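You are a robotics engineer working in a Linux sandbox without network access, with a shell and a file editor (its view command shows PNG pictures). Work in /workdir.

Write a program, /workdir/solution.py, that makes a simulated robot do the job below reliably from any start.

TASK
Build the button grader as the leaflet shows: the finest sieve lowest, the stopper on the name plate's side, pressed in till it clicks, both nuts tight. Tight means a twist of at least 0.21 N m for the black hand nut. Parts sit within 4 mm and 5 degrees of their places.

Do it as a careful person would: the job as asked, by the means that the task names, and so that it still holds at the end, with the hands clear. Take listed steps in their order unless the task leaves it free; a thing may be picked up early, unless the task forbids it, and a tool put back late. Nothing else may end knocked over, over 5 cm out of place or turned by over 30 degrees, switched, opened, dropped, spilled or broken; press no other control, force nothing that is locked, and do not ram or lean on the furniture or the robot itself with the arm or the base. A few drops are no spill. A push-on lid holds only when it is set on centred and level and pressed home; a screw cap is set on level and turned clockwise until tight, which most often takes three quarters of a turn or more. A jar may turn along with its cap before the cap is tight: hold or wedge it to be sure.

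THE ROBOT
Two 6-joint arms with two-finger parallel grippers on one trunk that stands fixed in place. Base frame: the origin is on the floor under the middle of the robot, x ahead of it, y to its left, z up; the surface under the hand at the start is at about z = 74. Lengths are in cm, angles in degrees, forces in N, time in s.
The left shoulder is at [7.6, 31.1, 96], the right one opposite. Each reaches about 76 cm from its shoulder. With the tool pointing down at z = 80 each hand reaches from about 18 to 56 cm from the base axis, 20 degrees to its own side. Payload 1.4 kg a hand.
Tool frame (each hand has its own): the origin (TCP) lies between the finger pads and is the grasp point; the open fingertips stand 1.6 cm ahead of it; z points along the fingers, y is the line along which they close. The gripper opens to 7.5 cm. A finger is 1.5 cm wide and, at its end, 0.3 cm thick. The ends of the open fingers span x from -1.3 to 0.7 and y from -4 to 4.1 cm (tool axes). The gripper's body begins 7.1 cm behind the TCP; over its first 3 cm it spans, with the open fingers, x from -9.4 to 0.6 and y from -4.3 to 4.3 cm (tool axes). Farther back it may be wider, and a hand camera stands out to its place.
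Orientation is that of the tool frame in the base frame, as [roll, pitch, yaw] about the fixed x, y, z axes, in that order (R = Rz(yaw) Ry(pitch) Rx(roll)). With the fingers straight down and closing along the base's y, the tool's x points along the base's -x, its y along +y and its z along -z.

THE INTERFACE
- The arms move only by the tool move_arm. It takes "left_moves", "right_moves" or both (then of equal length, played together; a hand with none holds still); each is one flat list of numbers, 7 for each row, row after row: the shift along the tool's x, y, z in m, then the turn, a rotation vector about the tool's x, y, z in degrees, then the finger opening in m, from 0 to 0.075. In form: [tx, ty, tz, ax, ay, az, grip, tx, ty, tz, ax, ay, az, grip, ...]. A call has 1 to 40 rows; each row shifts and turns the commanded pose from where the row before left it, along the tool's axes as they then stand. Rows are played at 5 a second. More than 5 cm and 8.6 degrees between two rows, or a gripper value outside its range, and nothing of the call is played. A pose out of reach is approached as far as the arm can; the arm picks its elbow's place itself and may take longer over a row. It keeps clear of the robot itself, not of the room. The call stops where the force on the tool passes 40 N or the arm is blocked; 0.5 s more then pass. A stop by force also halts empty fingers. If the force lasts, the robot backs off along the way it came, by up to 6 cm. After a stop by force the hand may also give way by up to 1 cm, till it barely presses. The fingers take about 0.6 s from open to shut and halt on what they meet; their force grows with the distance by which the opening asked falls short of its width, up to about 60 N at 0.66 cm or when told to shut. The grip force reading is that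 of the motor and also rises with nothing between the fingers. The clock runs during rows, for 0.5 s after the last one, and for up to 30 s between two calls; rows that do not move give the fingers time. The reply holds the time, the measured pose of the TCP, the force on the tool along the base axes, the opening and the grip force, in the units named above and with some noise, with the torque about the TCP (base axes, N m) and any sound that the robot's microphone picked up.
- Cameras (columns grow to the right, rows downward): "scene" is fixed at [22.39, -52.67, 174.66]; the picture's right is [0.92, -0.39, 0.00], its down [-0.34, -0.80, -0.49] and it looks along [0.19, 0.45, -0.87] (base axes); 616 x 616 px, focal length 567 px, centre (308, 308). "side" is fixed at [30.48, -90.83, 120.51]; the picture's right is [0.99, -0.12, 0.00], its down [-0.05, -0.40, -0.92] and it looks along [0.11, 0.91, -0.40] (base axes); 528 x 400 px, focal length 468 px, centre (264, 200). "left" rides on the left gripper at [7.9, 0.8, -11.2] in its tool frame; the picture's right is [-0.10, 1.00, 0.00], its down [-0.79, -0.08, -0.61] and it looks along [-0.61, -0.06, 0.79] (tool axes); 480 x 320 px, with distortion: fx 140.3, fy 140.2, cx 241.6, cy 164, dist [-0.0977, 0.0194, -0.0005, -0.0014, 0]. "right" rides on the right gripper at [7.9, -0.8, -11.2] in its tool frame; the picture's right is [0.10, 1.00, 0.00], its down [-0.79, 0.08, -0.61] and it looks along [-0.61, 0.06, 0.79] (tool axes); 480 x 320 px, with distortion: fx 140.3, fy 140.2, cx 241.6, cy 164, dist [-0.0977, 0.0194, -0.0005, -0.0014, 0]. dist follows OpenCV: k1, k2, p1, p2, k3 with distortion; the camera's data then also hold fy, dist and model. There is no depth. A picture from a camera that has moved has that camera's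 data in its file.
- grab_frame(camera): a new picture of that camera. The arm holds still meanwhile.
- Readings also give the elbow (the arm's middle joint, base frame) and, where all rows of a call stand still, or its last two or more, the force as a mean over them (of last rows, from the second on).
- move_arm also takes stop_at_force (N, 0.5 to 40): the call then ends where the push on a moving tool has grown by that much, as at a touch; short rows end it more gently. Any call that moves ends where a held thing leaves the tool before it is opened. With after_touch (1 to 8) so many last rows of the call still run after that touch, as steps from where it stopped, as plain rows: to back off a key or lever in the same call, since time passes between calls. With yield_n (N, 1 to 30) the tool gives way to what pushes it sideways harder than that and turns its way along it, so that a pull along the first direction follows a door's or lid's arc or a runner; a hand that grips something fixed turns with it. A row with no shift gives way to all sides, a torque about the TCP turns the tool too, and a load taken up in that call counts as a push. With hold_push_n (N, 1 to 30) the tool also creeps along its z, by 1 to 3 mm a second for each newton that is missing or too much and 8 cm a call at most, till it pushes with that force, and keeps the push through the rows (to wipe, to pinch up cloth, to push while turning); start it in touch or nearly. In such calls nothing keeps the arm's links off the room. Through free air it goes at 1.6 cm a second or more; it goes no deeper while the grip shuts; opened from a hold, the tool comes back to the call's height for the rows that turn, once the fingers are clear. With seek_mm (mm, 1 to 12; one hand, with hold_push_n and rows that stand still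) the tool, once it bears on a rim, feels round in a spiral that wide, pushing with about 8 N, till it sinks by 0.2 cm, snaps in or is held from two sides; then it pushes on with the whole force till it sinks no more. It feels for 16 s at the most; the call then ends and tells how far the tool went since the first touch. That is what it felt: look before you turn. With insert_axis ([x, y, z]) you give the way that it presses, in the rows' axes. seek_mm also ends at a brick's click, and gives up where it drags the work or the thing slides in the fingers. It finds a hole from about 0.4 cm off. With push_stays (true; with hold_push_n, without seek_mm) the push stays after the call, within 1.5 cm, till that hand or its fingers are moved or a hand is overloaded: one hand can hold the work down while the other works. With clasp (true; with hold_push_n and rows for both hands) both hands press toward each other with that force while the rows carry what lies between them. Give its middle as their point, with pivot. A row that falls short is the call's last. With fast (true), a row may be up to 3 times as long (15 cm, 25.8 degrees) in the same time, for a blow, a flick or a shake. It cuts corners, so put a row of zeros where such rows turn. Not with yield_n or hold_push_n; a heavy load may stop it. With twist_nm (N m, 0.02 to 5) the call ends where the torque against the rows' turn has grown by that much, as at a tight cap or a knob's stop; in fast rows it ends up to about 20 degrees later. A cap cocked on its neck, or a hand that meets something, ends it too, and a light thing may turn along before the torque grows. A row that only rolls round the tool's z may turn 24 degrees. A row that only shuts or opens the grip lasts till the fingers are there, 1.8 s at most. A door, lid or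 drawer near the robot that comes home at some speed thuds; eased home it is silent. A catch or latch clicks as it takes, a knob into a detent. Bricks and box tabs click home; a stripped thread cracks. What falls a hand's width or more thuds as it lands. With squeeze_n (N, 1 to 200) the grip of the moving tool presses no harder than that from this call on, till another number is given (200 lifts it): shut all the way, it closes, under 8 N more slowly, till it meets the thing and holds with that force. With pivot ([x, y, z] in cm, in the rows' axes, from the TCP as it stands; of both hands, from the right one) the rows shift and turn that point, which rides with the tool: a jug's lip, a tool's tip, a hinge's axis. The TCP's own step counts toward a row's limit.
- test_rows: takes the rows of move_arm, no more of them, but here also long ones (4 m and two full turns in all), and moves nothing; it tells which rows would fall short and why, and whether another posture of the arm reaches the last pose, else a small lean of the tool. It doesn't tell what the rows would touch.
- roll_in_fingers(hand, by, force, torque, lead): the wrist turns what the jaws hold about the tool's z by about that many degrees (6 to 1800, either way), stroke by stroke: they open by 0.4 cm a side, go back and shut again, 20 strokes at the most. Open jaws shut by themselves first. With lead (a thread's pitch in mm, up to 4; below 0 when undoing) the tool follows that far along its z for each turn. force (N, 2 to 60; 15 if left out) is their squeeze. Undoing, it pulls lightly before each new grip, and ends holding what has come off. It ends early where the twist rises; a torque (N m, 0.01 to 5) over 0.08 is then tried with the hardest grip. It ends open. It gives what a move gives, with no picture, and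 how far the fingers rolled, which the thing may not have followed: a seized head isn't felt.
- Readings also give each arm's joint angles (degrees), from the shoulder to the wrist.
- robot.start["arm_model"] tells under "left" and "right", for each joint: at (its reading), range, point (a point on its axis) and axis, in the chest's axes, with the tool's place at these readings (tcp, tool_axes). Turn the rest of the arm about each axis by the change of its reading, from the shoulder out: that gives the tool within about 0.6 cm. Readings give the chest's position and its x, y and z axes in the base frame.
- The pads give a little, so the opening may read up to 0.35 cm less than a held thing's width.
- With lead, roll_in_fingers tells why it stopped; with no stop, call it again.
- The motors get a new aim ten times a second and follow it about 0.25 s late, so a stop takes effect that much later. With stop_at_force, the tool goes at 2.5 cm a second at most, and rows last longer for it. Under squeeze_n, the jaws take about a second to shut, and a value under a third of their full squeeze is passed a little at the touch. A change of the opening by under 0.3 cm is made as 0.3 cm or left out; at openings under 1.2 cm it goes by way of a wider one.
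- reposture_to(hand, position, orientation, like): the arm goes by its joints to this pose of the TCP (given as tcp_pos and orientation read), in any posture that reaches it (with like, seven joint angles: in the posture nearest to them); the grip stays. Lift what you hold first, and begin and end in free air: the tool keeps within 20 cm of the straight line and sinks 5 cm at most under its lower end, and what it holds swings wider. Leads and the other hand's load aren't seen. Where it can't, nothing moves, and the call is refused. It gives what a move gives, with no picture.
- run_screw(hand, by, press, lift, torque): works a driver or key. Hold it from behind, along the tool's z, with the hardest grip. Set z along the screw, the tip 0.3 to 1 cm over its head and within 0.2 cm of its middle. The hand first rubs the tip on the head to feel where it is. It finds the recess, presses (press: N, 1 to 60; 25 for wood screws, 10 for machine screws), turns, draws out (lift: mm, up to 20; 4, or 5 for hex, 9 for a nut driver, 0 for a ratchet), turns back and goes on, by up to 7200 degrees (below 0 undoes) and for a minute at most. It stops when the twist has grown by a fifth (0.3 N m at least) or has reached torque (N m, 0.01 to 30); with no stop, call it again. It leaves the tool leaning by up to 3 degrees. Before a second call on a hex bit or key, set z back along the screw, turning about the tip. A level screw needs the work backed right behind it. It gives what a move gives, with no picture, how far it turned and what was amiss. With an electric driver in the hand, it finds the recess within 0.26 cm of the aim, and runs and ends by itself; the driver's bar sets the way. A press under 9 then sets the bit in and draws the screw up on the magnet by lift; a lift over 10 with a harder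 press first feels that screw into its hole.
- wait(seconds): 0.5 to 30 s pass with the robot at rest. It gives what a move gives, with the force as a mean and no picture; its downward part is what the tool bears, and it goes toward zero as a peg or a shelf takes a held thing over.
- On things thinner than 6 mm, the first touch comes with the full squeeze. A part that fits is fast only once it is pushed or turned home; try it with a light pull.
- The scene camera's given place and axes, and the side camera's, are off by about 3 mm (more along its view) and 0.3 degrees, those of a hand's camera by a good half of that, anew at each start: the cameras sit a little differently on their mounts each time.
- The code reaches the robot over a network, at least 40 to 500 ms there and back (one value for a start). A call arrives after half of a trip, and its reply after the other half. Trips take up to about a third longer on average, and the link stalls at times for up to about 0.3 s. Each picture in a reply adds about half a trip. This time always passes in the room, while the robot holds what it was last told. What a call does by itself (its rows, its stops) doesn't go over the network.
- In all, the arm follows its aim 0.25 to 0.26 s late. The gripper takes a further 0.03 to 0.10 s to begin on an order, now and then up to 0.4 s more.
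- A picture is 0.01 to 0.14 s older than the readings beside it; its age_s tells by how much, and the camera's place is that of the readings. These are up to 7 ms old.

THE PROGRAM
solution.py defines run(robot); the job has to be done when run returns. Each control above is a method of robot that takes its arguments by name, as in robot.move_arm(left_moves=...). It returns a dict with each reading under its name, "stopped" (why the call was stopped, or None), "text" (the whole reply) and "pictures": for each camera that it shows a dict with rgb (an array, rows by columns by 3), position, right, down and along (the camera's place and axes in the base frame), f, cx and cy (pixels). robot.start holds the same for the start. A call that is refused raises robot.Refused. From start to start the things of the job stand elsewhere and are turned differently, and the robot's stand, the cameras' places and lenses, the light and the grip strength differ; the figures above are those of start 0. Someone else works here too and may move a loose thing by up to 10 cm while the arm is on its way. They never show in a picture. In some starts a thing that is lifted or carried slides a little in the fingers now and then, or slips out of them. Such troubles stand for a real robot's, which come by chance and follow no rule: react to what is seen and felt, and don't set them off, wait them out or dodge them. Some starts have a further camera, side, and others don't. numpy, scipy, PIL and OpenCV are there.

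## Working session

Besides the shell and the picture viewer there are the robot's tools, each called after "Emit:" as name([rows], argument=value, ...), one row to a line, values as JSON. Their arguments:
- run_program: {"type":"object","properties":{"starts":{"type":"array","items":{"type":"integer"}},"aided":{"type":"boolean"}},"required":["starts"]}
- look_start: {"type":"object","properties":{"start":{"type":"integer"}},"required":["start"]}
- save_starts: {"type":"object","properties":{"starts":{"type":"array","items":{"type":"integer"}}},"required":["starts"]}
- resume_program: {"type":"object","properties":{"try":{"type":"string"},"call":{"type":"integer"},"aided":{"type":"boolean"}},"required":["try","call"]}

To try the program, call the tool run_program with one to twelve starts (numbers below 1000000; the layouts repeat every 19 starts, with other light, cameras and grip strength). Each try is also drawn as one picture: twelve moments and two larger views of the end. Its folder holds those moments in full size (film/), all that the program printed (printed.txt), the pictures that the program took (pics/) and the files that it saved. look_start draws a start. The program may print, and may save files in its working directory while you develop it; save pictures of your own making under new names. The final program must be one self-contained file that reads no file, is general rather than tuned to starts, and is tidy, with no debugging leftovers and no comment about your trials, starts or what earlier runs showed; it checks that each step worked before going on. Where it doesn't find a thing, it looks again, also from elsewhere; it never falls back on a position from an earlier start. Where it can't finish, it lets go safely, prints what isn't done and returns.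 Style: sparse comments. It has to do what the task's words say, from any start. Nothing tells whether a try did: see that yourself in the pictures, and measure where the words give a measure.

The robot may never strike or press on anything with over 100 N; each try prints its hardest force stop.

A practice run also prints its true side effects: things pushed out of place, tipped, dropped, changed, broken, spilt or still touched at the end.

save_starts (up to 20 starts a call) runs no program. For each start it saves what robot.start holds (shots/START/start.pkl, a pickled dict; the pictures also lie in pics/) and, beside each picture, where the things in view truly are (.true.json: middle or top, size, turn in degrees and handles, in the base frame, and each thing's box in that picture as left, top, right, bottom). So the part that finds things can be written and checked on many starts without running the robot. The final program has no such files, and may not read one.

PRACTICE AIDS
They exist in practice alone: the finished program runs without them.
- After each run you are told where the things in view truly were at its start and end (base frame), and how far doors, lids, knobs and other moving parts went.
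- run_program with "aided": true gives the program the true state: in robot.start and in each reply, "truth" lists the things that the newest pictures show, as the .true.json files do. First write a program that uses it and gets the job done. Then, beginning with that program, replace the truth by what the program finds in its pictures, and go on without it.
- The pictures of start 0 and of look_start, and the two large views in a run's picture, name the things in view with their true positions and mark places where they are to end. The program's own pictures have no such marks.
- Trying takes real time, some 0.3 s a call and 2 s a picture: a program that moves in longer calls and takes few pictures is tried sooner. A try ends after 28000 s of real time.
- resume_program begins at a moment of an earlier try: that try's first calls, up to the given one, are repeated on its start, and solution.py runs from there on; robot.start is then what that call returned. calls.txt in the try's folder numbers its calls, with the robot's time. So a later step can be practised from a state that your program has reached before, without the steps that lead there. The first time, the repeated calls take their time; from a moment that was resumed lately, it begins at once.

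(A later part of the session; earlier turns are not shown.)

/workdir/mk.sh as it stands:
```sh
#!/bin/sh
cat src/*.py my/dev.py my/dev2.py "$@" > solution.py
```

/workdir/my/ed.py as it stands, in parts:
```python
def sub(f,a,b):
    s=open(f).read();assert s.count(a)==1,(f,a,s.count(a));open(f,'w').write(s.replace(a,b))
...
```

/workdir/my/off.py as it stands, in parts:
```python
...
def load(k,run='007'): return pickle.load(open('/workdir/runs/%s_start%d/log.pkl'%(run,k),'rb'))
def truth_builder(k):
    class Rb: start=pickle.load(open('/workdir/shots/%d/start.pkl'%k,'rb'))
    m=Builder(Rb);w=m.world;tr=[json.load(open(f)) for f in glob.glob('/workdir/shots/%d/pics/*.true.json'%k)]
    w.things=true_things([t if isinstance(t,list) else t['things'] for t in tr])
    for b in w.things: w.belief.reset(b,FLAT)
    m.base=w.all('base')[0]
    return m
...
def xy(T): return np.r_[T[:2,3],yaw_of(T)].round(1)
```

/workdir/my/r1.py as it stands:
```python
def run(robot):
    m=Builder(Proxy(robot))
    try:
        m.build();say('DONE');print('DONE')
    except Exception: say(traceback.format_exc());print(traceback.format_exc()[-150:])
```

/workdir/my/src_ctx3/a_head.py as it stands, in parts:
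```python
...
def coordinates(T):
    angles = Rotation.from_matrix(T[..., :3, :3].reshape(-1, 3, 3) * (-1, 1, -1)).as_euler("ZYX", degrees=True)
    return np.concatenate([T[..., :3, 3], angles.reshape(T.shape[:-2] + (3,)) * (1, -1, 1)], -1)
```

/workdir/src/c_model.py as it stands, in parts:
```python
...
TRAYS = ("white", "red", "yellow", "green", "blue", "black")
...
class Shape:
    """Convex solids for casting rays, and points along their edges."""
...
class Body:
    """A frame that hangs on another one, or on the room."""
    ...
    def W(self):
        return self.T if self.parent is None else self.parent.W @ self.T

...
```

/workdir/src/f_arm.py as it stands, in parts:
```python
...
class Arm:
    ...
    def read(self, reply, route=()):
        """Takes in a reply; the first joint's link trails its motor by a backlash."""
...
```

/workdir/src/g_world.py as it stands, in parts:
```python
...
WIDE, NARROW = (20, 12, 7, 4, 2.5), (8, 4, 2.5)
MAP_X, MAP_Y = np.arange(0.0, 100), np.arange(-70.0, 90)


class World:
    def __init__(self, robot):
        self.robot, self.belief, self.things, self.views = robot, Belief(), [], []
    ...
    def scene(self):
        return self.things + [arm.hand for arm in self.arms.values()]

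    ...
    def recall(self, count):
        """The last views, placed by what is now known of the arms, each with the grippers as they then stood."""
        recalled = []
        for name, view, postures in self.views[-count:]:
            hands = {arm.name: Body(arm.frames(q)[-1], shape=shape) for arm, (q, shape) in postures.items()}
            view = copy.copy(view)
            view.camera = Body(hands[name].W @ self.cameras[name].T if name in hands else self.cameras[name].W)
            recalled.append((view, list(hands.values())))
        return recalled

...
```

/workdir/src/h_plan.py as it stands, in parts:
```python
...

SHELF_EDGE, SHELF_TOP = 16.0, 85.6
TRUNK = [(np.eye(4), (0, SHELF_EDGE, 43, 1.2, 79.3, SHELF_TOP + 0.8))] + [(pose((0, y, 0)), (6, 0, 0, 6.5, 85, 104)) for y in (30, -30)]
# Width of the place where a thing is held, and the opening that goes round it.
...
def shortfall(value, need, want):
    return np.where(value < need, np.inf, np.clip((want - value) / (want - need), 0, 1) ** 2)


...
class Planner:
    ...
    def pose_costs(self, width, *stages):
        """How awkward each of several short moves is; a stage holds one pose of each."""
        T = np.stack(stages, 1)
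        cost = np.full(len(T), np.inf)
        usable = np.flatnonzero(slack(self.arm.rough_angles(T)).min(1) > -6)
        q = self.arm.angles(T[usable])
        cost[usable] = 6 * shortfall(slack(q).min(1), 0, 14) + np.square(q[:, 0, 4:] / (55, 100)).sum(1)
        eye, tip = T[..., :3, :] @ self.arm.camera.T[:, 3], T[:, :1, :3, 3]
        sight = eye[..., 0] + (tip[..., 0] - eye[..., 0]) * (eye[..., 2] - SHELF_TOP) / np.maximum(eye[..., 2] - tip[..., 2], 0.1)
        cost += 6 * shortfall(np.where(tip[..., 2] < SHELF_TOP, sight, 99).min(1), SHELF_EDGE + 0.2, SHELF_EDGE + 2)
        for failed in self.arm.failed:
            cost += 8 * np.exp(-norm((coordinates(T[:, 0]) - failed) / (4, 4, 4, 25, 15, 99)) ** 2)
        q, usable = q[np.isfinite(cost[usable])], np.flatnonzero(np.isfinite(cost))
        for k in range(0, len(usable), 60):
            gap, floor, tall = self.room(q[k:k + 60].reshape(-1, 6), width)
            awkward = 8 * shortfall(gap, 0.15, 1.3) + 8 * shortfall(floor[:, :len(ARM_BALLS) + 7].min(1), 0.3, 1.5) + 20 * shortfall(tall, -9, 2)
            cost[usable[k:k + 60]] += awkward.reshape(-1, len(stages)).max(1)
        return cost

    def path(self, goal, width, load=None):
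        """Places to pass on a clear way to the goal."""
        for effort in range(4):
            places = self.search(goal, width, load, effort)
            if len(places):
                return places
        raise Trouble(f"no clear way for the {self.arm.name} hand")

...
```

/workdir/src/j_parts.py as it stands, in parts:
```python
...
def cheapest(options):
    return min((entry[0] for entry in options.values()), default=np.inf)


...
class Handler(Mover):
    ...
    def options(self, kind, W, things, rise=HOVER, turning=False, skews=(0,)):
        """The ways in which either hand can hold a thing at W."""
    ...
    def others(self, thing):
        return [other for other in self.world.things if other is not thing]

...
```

```bash
cd /workdir && cat my/dev.py my/dev2.py my/r3.py my/res.sh my/off.py my/lg.py my/ed.py; ls my; nproc; free -g
```

```text
# ---- dev hooks
import pickle, time, traceback, os
np.set_printoptions(precision=2,suppress=True,linewidth=200)
LOG=open('log.txt','a',buffering=1);T0=time.time();CALLS=[0]
def say(*a): print('%4.0f #%d'%(time.time()-T0,CALLS[0]),*a,file=LOG)
def draw(e,k=2):
    im=cv2.resize(e.view.rgb[:,:,::-1].astype(np.uint8),None,fx=k,fy=k,interpolation=cv2.INTER_CUBIC)
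    if len(e.owner):
        W=np.array([b.W for b in e.bodies])[e.owner];uv=e.view.project(np.einsum('nij,nj->ni',W[:,:3,:3],e.local)+W[:,:3,3])
        for u,h in zip(uv,e.match): cv2.circle(im,tuple(int(round(((x+.5)*k-.5)*16)) for x in u),10,(0,255,0) if h>.5 else (0,255,255) if h>.15 else (0,0,255),-1,cv2.LINE_AA,4)
    return im
NAME={'grader base':'base','white catch pan':'white','wooden lid':'lid','cross bar':'bar','rubber buffer':'buffer','orange stopper':'stopper','black hand nut':'nut'}
class Proxy:
    def __init__(s,r): s.r=r;s.start=r.start;s.Refused=r.Refused;s.truth=None
    def __getattr__(s,n):
        f=getattr(s.r,n)
        def g(**k):
            CALLS[0]+=1;o=f(**k)
            if o.get('truth'): s.truth=o['truth']
            if o.get('stopped'): say('STOPPED',o['stopped'])
            for l in o.get('text','').split('\n'):
                if n!='grab_frame' and not l.startswith(('clock','left_','right_','chest','left joints','right joints')): say('TEXT',l)
            return o
        return g
_look=World.look
def look(s,*n,**k):
    r=_look(s,*n,**k)
    if s.things and s.table is not None:
        for name,e in zip(n,s.belief.edges): cv2.imwrite('o%04d_%s.jpg'%(CALLS[0],name),draw(e),[cv2.IMWRITE_JPEG_QUALITY,88])
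    return r
World.look=look
def true_rel(m,kind,near=None):
    """true centre of a thing in the true base's frame, yaw against the base, tilt"""
    tr=m.robot.truth or [];T=[t for t in tr if NAME.get(t['name'],t['name'].split()[0])==kind and 'box' not in t['name']]
    b=[t for t in tr if t['name']=='grader base']
    if b: m.tb=flat(*b[0]['centre'][:2],TABLE,b[0]['yaw'])
    if not T or not hasattr(m,'tb'): return None
    t=min(T,key=lambda t:norm(np.array(t['centre'])-near)) if near is not None else T[0]
    return apply(inv(m.tb),t['centre']),round(wrap(t['yaw']-yaw_of(m.tb)),1),t.get('tilt')
def save_state(m,name):
    r=m.robot;m.robot=m.world.robot=None;v=m.world.views;m.world.views=v[-2:];e=m.belief.edges;m.belief.edges=None
    ids={id(s):k for k,s in SHAPES.items()}
    class P(pickle.Pickler):
        def persistent_id(s,o):
            if id(o) in ids: return ('shape',ids[id(o)])
            if isinstance(o,type) and globals().get(o.__name__) is o and o.__module__==Body.__module__: return ('class',o.__name__)
        def reducer_override(s,o):
            if type(o).__module__==Body.__module__ and not isinstance(o,(type,tuple)) and hasattr(o,'__dict__'): return (object.__new__,(type(o),),o.__dict__)
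            return NotImplemented
    try: P(open(name+'.pkl','wb')).dump((CALLS[0],m.__dict__))
    except Exception as x: say('save failed',x)
    m.robot=m.world.robot=r;m.world.views=v;m.belief.edges=e;say('STATE',name)
def load_state(cls,robot,path):
    class U(pickle.Unpickler):
        def persistent_load(s,p): return SHAPES[p[1]] if p[0]=='shape' else globals()[p[1]]
    m=object.__new__(cls);CALLS[0],d=U(open(path,'rb')).load();m.__dict__.update(d);m.robot=m.world.robot=robot
    return m
def wrapm(cls,name,before=None,after=None):
    f=getattr(cls,name)
    def g(s,*a,**k):
        if before: before(s,*a,**k)
        r=f(s,*a,**k)
        if after: after(s,r,*a,**k)
        return r
    setattr(cls,name,g)
def xy(T): return np.r_[T[:2,3],yaw_of(T)].round(1)
def tr(s,th):
    t=true_rel(s,th.kind,th.W[:3,3]+(0,0,th.shape.middle[2]))
    return '' if t is None else 'TRUE %s %s %s'%(t[0]-(0,0,th.shape.middle[2]),t[1],t[2])
def a_sight(s,r,arm,th,sigma,*c):
    rel=untwist(inv(s.base.W)@th.W) if th is not s.base else xy(th.W)
    say('  sight',th.kind,r.round(),'rel',rel,tr(s,th) if th is not s.base else xy(getattr(s,'tb',np.eye(4))),'hand' if arm.held is th else '', untwist(s.T0@th.T) if arm.held is th and hasattr(s,'T0') else '')
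    if th is s.base: true_rel(s,'base')
wrapm(Handler,'sight',None,a_sight)
def b_pick(s,th,m): s.T0=m.place.T;say('pick',th.kind,xy(th.W),m.arm.name,'%.1f'%m.cost,m.pick.family)
wrapm(Handler,'pick',b_pick)
wrapm(Handler,'set_down',lambda s,a,W:say('set_down',xy(W)))
wrapm(Handler,'enter',lambda s,a,W:say('enter'),lambda s,r,a,W:(say('entered'),save_state(s,'in%d'%len(s.built))))
wrapm(Handler,'let_go',lambda s,a,p:say('let_go'))
wrapm(Handler,'best_detour',None,lambda s,r,*a:say('detour',a[0].kind,'%.1f'%r[0]))
wrapm(Hauler,'plan_pulls',None,lambda s,r,b:say('pulls',PULLS[r[0]].round().tolist(),r[1][0],r[1][-1],s.top_cost(r[1][[0,-1]])))
wrapm(Hauler,'pull',None,lambda s,r,p,w:say('pulled',r,'wanted',w[-1],'got',xy(s.base.W)))
wrapm(Builder,'step',lambda s:(save_state(s,'step%d'%len(s.built)),say('==',SEATS[len(s.built)][0])))
wrapm(Builder,'turn',None,lambda s,r,a,n,g,x,y,*p,**k:k.get('free') or say('  turn %.0f %.0f'%(x,y),a.torque,'lag',a.lag-a.lead[:,0],'h %.2f'%(n.W[2,3]-97.7)))
wrapm(Mover,'grip',None,lambda s,r,a,o,*k:o or say('  width',a.width))
wrapm(Handler,'check_hold',None,lambda s,r,arm,*a,**k:a_sight(s,r,arm,arm.held,0))
wrapm(Handler,'wiggle',lambda s,*a:say('wiggle'))
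wrapm(Handler,'nest',lambda s,a,W:say('nest'),lambda s,r,a,W:say('nested'))
def b_reach(s,*a,**k): s.c0=CALLS[0]
def a_reach(s,r,arm,T,*a,**k): say('    reach',CALLS[0]-s.c0,'err',(arm.hand.W-T)[:3,3],'lead',*arm.lead.T)
wrapm(Mover,'reach',b_reach,a_reach)
def show_stack(s):
    t={x['name'].split()[0]:x for x in (s.robot.truth or []) if 'box' not in x['name']}
    if 'grader' not in t: return
    b=t['grader'];W=flat(*b['centre'][:2],TABLE,b['yaw']);n=[{'lid':'wooden'}.get(x.kind,x.kind) for x in s.built if x.kind in TRAYS+('lid',)]
    say('  stack true',xy(W),*[apply(inv(W),t[k]['centre'])[:2].round(1) for k in n if k in t],'est',*[x.T[:2,3].round(1) for x in s.built[:7]])
wrapm(Hauler,'pull',None,lambda s,*a:show_stack(s))
wrapm(Handler,'centre',lambda s,*a:show_stack(s),lambda s,*a:show_stack(s))
wrapm(Handler,'centre',lambda s,*a:save_state(s,'cen%d'%len(s.built)))
def all_true(s):
    s.robot.grab_frame(camera='scene')
    say('  truth',*['%s %s %s/%s;'%(t['name'].split()[-1] if 'sieve' not in t['name'] else t['name'].split()[0],np.round(t['centre'],1).tolist(),t['yaw'],t.get('tilt')) for t in (s.robot.truth or []) if 'box' not in t['name'] and (t.get('tilt') or 0)>4])
_init=Trouble.__init__
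def _t(s,*a): say('TROUBLE',*a);Exception.__init__(s,*a)
Trouble.__init__=_t
wrapm(Builder,'recover',lambda s:(save_state(s,'rec%d'%CALLS[0]),say('recover')))
wrapm(World,'search',None,lambda s,r,k,c:say('search',[x for x in KIT if len(s.all(x))<KIT[x]]))
def run(robot):
    m=Builder(robot);arm=m.arms['right'];out=[]
    def probe(places):
        T=arm.command;rows=[]
        for c in places:
            G=tool_poses(c);s=untwist(inv(T)@G);rows+=[*s[:3]/100,*s[3:],.04];T=G
        try: return robot.test_rows(right_moves=rows)
        except robot.Refused as e: return {'text':'REF '+str(e)}
    for x,y,h,t in itertools.product((18,20,22,24,26,28),(-2,-25),(0,45,90,130),(-30,-15,0,20)):
        zs=np.arange(92,75.4,-.5)
        r=probe([(26,y,97,h/2,0,0),(x,y,95,h,t,0)]+[(x,y,z,h,t,0) for z in zs])
        out.append((x,y,h,t,r['text']))
    pickle.dump(out,open('probe.pkl','wb'))
    for o in out[2:30:9]: print(o)
#!/bin/sh
# res.sh run state nbuilt : builds a resume program and prints the call number
D=$(ls -d /workdir/runs/$1* | head -1)
cat > /workdir/my/r2.py <<EOT
def run(robot):
    m=load_state(Builder,Proxy(robot),'$D/$2.pkl')
    try:
        ${4:-pass}
        while len(m.built)<$3: m.step()
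        save_state(m,"end")
    except Exception: say(traceback.format_exc());print(traceback.format_exc()[-300:])
EOT
cd /workdir && ./mk.sh my/r2.py; basename $D; grep "STATE $2\$" $D/log.txt
import pickle,time,sys,glob,json
for f in sorted(glob.glob('/workdir/src/*.py')): exec(compile(open(f).read(),f,'exec'))
np.set_printoptions(precision=2,suppress=True,linewidth=170)
NAME={'grader base':'base','white catch pan':'white','wooden lid':'lid','cross bar':'bar','rubber buffer':'buffer','orange stopper':'stopper','black hand nut':'nut'}
def true_things(truths):
    o={}
    for truth in truths:
      for t in truth:
        k=NAME.get(t['name'],t['name'].split()[0])
        if k in SHAPES and 'box' not in t['name']: o[(k,tuple(t['centre']))]=Body(flat(*t['centre'][:2],TABLE,t['yaw']),None,k)
    return list(o.values())
def draw(e,k=2):
    im=cv2.resize(e.view.rgb[:,:,::-1].astype(np.uint8),None,fx=k,fy=k,interpolation=cv2.INTER_CUBIC)
    if len(e.owner):
      W=np.array([b.W for b in e.bodies])[e.owner];uv=e.view.project(np.einsum('nij,nj->ni',W[:,:3,:3],e.local)+W[:,:3,3])
      for u,h in zip(uv,e.match):
        cv2.circle(im,tuple(int(round(((x+.5)*k-.5)*16)) for x in u),12,(0,255,0) if h>.5 else (0,255,255) if h>.15 else (0,0,255),-1,cv2.LINE_AA,4)
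    return im
def load(k,run='007'): return pickle.load(open('/workdir/runs/%s_start%d/log.pkl'%(run,k),'rb'))
def truth_builder(k):
    class Rb: start=pickle.load(open('/workdir/shots/%d/start.pkl'%k,'rb'))
    m=Builder(Rb);w=m.world;tr=[json.load(open(f)) for f in glob.glob('/workdir/shots/%d/pics/*.true.json'%k)]
    w.things=true_things([t if isinstance(t,list) else t['things'] for t in tr])
    for b in w.things: w.belief.reset(b,FLAT)
    m.base=w.all('base')[0]
    return m
def load_state(path):
    class U(pickle.Unpickler):
        def persistent_load(s,p): return SHAPES[p[1]] if p[0]=='shape' else globals()[p[1]]
    m=object.__new__(Builder);n,d=U(open(path,'rb')).load();m.__dict__.update(d)
    for a in m.arms.values(): a.__dict__.setdefault("failed",[])
    return m
def xy(T): return np.r_[T[:2,3],yaw_of(T)].round(1)
import sys,re,glob
# lg.py run [exclude-regex] [from-call] [to-call]
f=sorted(glob.glob('/workdir/runs/%s*/log.txt'%sys.argv[1]))[0]
ex=sys.argv[2] if len(sys.argv)>2 else '^$';a=int(sys.argv[3]) if len(sys.argv)>3 else 0;b=int(sys.argv[4]) if len(sys.argv)>4 else 1e9
n=0
for l in open(f):
    m=re.match(r' *\d+ #(\d+)',l)
    if m: n=int(m[1]);l=l[l.index('#'):]
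    if re.search(ex,l) or not a<=n<=b or re.match(r'\s+[~^]+$',l): continue
    l=re.sub(r' +',' ',l.rstrip());l=l.replace('[ ','[').replace(' ]',']');l=re.sub(r'(?<!\d)0\.(?=\d)','.',l);l=re.sub(r'-?(?<!\d)0\.(?!\d)','0',l);l=re.sub(r'(\d)\.(?!\d)',r'\1',l)
    print(l[:200])
def sub(f,a,b):
    s=open(f).read();assert s.count(a)==1,(f,a,s.count(a));open(f,'w').write(s.replace(a,b))
def cut(f,a,b,new):
    s=open(f).read();i=s.index(a);j=s.index(b,i) if b else len(s);open(f,'w').write(s[:i]+new+s[j:])
B.pkl
G.pkl
R_hand.pkl
R_scene.pkl
a.png
b.png
c.png
cams.pkl
cams7.pkl
dev.py
dev2.py
e1.py
e2.py
e3.py
e4.py
e5.py
e6.py
e7.py
e8.py
e9.py
ed.py
err.pkl
kin.py
kin0.py
leaf16.png
leaf3.png
lg.py
lg.sh
lib0.py
m_left.png
m_right.png
m_scene.png
m_side.png
mont.py
off.py
p.png
p2.png
plot.py
r1.py
r2.py
r3.py
res.sh
show.py
sl.py
src_ctx3
t1.py
t2.py
t3.py
t4.py
t5.py
t6.py
t7.py
t8.py
t9.py
tab.py
u1.py
u2.py
u3.py
u4.py
u5.py
u6.py
u7.py
u8.py
u9.py
v1.py
vis0.py
w1.py
x1.py
x2.py
x3.py
x4.py
x5.py
x6.py
x7.py
xb.py
2
               total        used        free      shared  buff/cache   available
Mem:               3           0           3           0           0           3
Swap:              0           0           0
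```

View /workdir/my/leaf16.png

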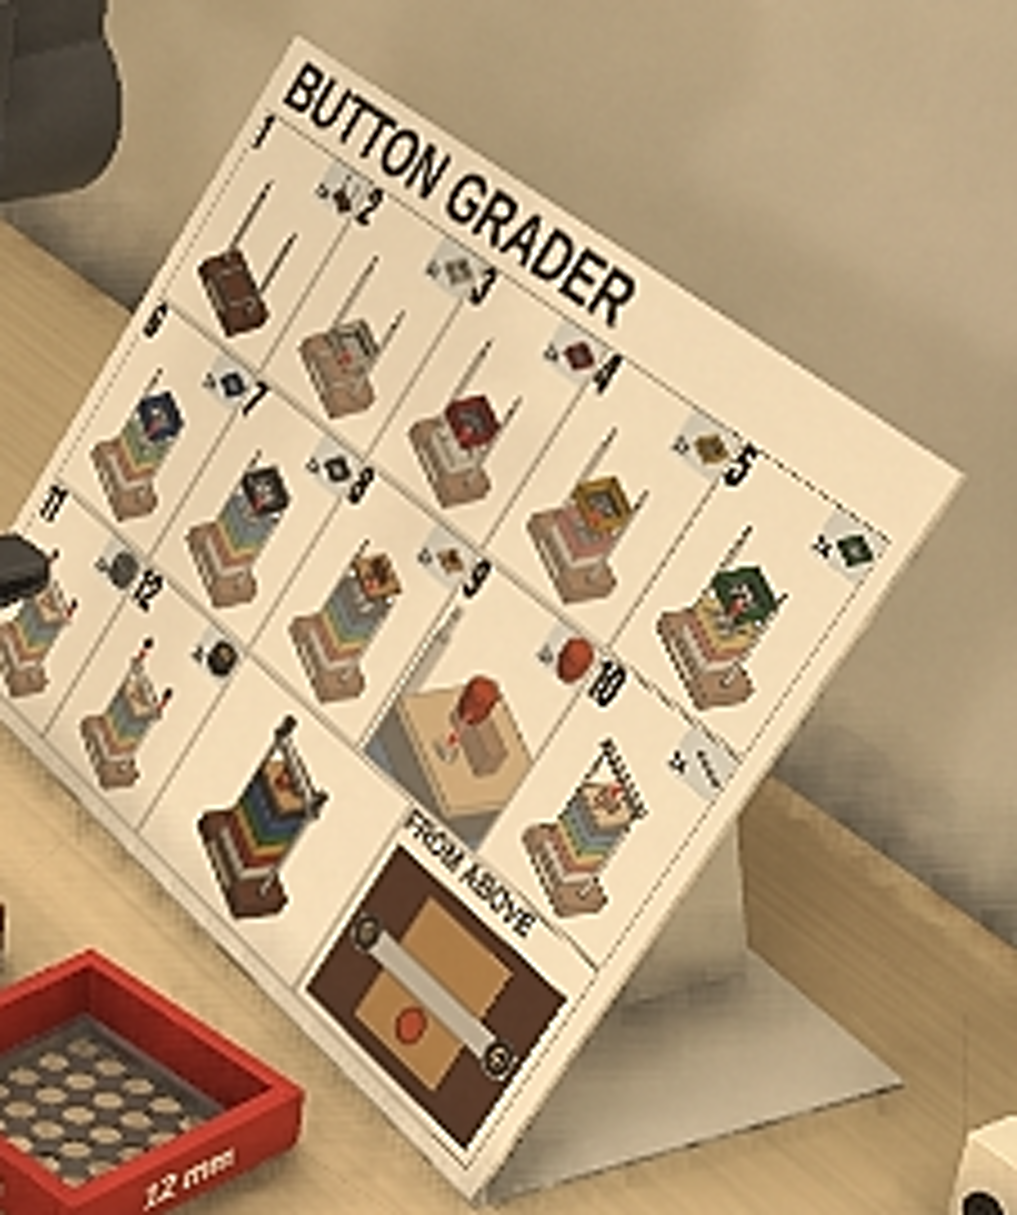

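View /workdir/start0/pics/000_scene.png

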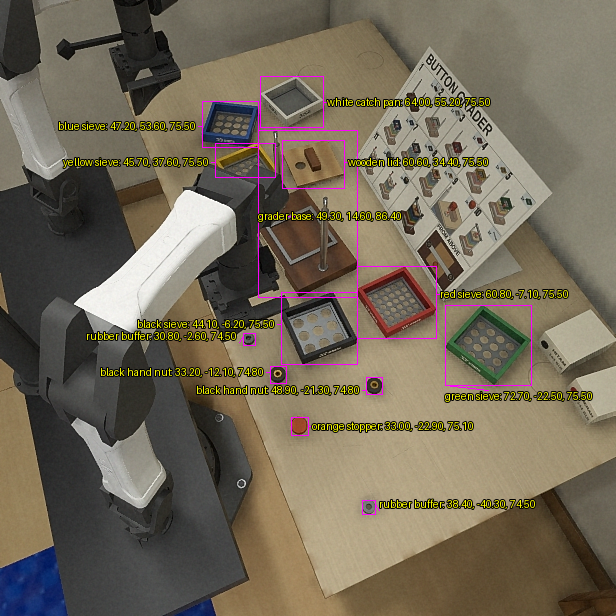

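```bash
cd /workdir && ls runs | tail -20; ls shots; python3 -c "
import json,glob
for k in (0,2):
    t=json.load(open(glob.glob('shots/%d/pics/*scene.true.json'%k)[0]))
    t=t if isinstance(t,list) else t['things']
    for x in t: print({a:b for a,b in x.items() if a!='box'})
"
```

```text
023_start7
024_start7
025_start7
026_start7
027_start7
028_start7
029_start7
030_start0
030_start1
030_start10
030_start11
030_start12
030_start2
030_start3
030_start4
030_start5
030_start6
030_start8
030_start9
031_start2
0
1
10
11
12
13
14
15
16
17
18
2
3
4
5
6
7
8
9
{'name': 'grader base', 'centre': [49.3, 14.6, 86.4], 'size': [23.0, 14.0, 24.8], 'yaw': -84.0, 'tilt': 0, 'foot_top_z': [74.0, 98.8]}
{'name': 'white catch pan', 'centre': [64.0, 55.2, 75.5], 'size': [11.4, 11.4, 3.0], 'yaw': 103.0, 'tilt': 0, 'foot_top_z': [74.0, 77.0]}
{'name': 'red sieve', 'centre': [60.8, -7.1, 75.5], 'size': [11.4, 11.4, 3.0], 'yaw': 95.0, 'tilt': 0, 'foot_top_z': [74.0, 77.0]}
{'name': 'yellow sieve', 'centre': [45.7, 37.6, 75.5], 'size': [11.4, 11.4, 3.0], 'yaw': -83.0, 'tilt': 0, 'foot_top_z': [74.0, 77.0]}
{'name': 'green sieve', 'centre': [72.7, -22.5, 75.5], 'size': [11.4, 11.4, 3.0], 'yaw': 113.0, 'tilt': 0, 'foot_top_z': [74.0, 77.0]}
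{'name': 'blue sieve', 'centre': [47.2, 53.6, 75.5], 'size': [11.4, 11.4, 3.0], 'yaw': -122.0, 'tilt': 0, 'foot_top_z': [74.0, 77.0]}
{'name': 'black sieve', 'centre': [44.1, -6.2, 75.5], 'size': [11.4, 11.4, 3.0], 'yaw': -91.0, 'tilt': 0, 'foot_top_z': [74.0, 77.0]}
{'name': 'wooden lid', 'centre': [60.6, 34.4, 75.5], 'size': [11.4, 11.4, 3.1], 'yaw': -94.0, 'tilt': 0, 'foot_top_z': [74.0, 77.1]}
{'name': 'cross bar', 'centre': [29.7, 25.6, 74.6], 'size': [21.6, 2.2, 1.2], 'yaw': 91.0, 'tilt': 0, 'foot_top_z': [74.0, 75.2]}
{'name': 'rubber buffer', 'centre': [38.4, -40.3, 74.5], 'size': [2.2, 2.1, 1.0], 'yaw': -65.0, 'tilt': 0, 'foot_top_z': [74.0, 75.0]}
{'name': 'rubber buffer', 'centre': [30.8, -2.6, 74.5], 'size': [2.2, 2.1, 1.0], 'yaw': 49.0, 'tilt': 0, 'foot_top_z': [74.0, 75.0]}
{'name': 'orange stopper', 'centre': [33.0, -22.9, 75.1], 'size': [3.0, 3.0, 2.2], 'yaw': -157.0, 'tilt': 0, 'foot_top_z': [74.0, 76.2]}
{'name': 'black hand nut', 'centre': [33.2, -12.1, 74.8], 'size': [3.0, 3.0, 1.6], 'yaw': -123.0, 'tilt': 0, 'foot_top_z': [74.0, 75.6]}
{'name': 'black hand nut', 'centre': [48.9, -21.3, 74.8], 'size': [3.0, 3.0, 1.6], 'yaw': -140.0, 'tilt': 0, 'foot_top_z': [74.0, 75.6]}
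{'name': 'grader base', 'centre': [43.4, 12.6, 86.4], 'size': [23.0, 14.0, 24.8], 'yaw': -172.0, 'tilt': 0, 'foot_top_z': [74.0, 98.8]}
{'name': 'white catch pan', 'centre': [47.8, 63.7, 75.5], 'size': [11.4, 11.4, 3.0], 'yaw': -179.0, 'tilt': 0, 'foot_top_z': [74.0, 77.0]}
{'name': 'red sieve', 'centre': [47.4, -4.4, 75.5], 'size': [11.4, 11.4, 3.0], 'yaw': -98.0, 'tilt': 0, 'foot_top_z': [74.0, 77.0]}
{'name': 'yellow sieve', 'centre': [34.2, 33.6, 75.5], 'size': [11.4, 11.4, 3.0], 'yaw': 0.0, 'tilt': 0, 'foot_top_z': [74.0, 77.0]}
{'name': 'green sieve', 'centre': [41.1, -29.1, 75.5], 'size': [11.4, 11.4, 3.0], 'yaw': -178.0, 'tilt': 0, 'foot_top_z': [74.0, 77.0]}
{'name': 'blue sieve', 'centre': [30.8, 53.0, 75.5], 'size': [11.4, 11.4, 3.0], 'yaw': 104.0, 'tilt': 0, 'foot_top_z': [74.0, 77.0]}
{'name': 'black sieve', 'centre': [28.5, -5.4, 75.5], 'size': [11.4, 11.4, 3.0], 'yaw': -74.0, 'tilt': 0, 'foot_top_z': [74.0, 77.0]}
{'name': 'wooden lid', 'centre': [49.7, 38.9, 75.5], 'size': [11.4, 11.4, 3.1], 'yaw': 78.0, 'tilt': 0, 'foot_top_z': [74.0, 77.1]}
{'name': 'cross bar', 'centre': [26.7, 15.5, 74.6], 'size': [21.6, 2.2, 1.2], 'yaw': -86.0, 'tilt': 0, 'foot_top_z': [74.0, 75.2]}
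{'name': 'rubber buffer', 'centre': [61.7, -10.5, 74.5], 'size': [2.2, 2.1, 1.0], 'yaw': -121.0, 'tilt': 0, 'foot_top_z': [74.0, 75.0]}
{'name': 'rubber buffer', 'centre': [39.6, -18.0, 74.5], 'size': [2.2, 2.1, 1.0], 'yaw': -171.0, 'tilt': 0, 'foot_top_z': [74.0, 75.0]}
{'name': 'orange stopper', 'centre': [18.1, -2.2, 75.1], 'size': [3.0, 3.0, 2.2], 'yaw': 82.0, 'tilt': 0, 'foot_top_z': [74.0, 76.2]}
{'name': 'black hand nut', 'centre': [21.1, 15.4, 74.8], 'size': [3.0, 3.0, 1.6], 'yaw': -172.0, 'tilt': 0, 'foot_top_z': [74.0, 75.6]}
{'name': 'black hand nut', 'centre': [24.0, -17.8, 74.8], 'size': [3.0, 3.0, 1.6], 'yaw': 116.0, 'tilt': 0, 'foot_top_z': [74.0, 75.6]}
```

```bash
cd /workdir && cat > /tmp/e.py <<'EOF'
import sys; sys.path.insert(0,'my')
from ed import *
sub('src/h_plan.py','''        eye, tip = T[..., :3, :] @ self.arm.camera.T[:, 3], T[:, :1, :3, 3]
        sight = eye[..., 0] + (tip[..., 0] - eye[..., 0]) * (eye[..., 2] - SHELF_TOP) / np.maximum(eye[..., 2] - tip[..., 2], 0.1)
        cost += 6 * shortfall(np.where(tip[..., 2] < SHELF_TOP, sight, 99).min(1), SHELF_EDGE + 0.2, SHELF_EDGE + 2)
''','''        eye, tip = T.mean(1)[:, :3] @ self.arm.camera.T[:, 3], T[:, 0, :3, 3]
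        sight = eye[:, 0] + (tip - eye)[:, 0] * (eye[:, 2] - SHELF_TOP) / np.maximum((eye - tip)[:, 2], 0.1)
        cost += 6 * shortfall(np.where(tip[:, 2] < SHELF_TOP, sight, 99), SHELF_EDGE, SHELF_EDGE + 2)
''')
sub('src/h_plan.py','''SHELF_EDGE, SHELF_TOP = 16.0, 85.6
''','')
sub('src/g_world.py','''MAP_X, MAP_Y = np.arange(0.0, 100), np.arange(-70.0, 90)
''','''MAP_X, MAP_Y = np.arange(0.0, 100), np.arange(-70.0, 90)
# The shelf that carries the arms.
SHELF_EDGE, SHELF_TOP = 16.0, 85.6
SHELF = Body(shape=Shape(hulls=[list(itertools.product((0, SHELF_EDGE), (-43, 43), (79.6, SHELF_TOP)))]))
''')
sub('src/g_world.py','''return self.things + [arm.hand for arm in self.arms.values()]''','''return self.things + [arm.hand for arm in self.arms.values()] + [SHELF]''')
sub('src/g_world.py','''recalled.append((view, list(hands.values())))''','''recalled.append((view, [*hands.values(), SHELF]))''')
EOF
python3 /tmp/e.py && cat > my/y1.py <<'EOF'
exec(open('/workdir/my/off.py').read())
for k in range(19):
    m=truth_builder(k);o=[]
    for th in m.loose:
        if th.kind in TRAYS+('lid',): 
            oth=m.others(th)
        else: oth=[x for x in m.others(th) if x.kind not in TRAYS+('lid',)]
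        f=m.options(th.kind,th.W,oth)
        c=cheapest(f)
        if c>4:
            key=min(f,key=lambda k:f[k][0]) if f else None
            o.append((th.kind,xy(th.W)[:2].tolist(),round(c,1),(key[0].name,coordinates(th.W@f[key][1].T)[3:5].round().tolist()) if f else None))
    print(k,o,flush=True)
EOF
export OMP_NUM_THREADS=1 OPENBLAS_NUM_THREADS=1; time python3 my/y1.py
```

```text
0 []
1 []
2 [('stopper', [18.1, -2.2], np.float64(5.2), ('right', [2.0, -25.0]))]
3 []
4 []
5 [('white', [76.0, 49.1], inf, None), ('nut', [72.9, -25.2], np.float64(4.6), ('right', [9.0, 50.0]))]
6 []
7 [('white', [74.3, 44.9], np.float64(4.4), ('left', [18.0, 45.0]))]
8 []
9 []
10 []
11 []
12 [('stopper', [65.1, 2.8], np.float64(5.1), ('left', [-19.0, 40.0]))]
13 []
14 []
15 []
16 []
17 []
18 []
real	0m15.904s
user	0m15.077s
sys	0m0.797s
```

```bash
cd /workdir && ./mk.sh my/r1.py && python3 -c "import solution"
```

```text
(no output)
```

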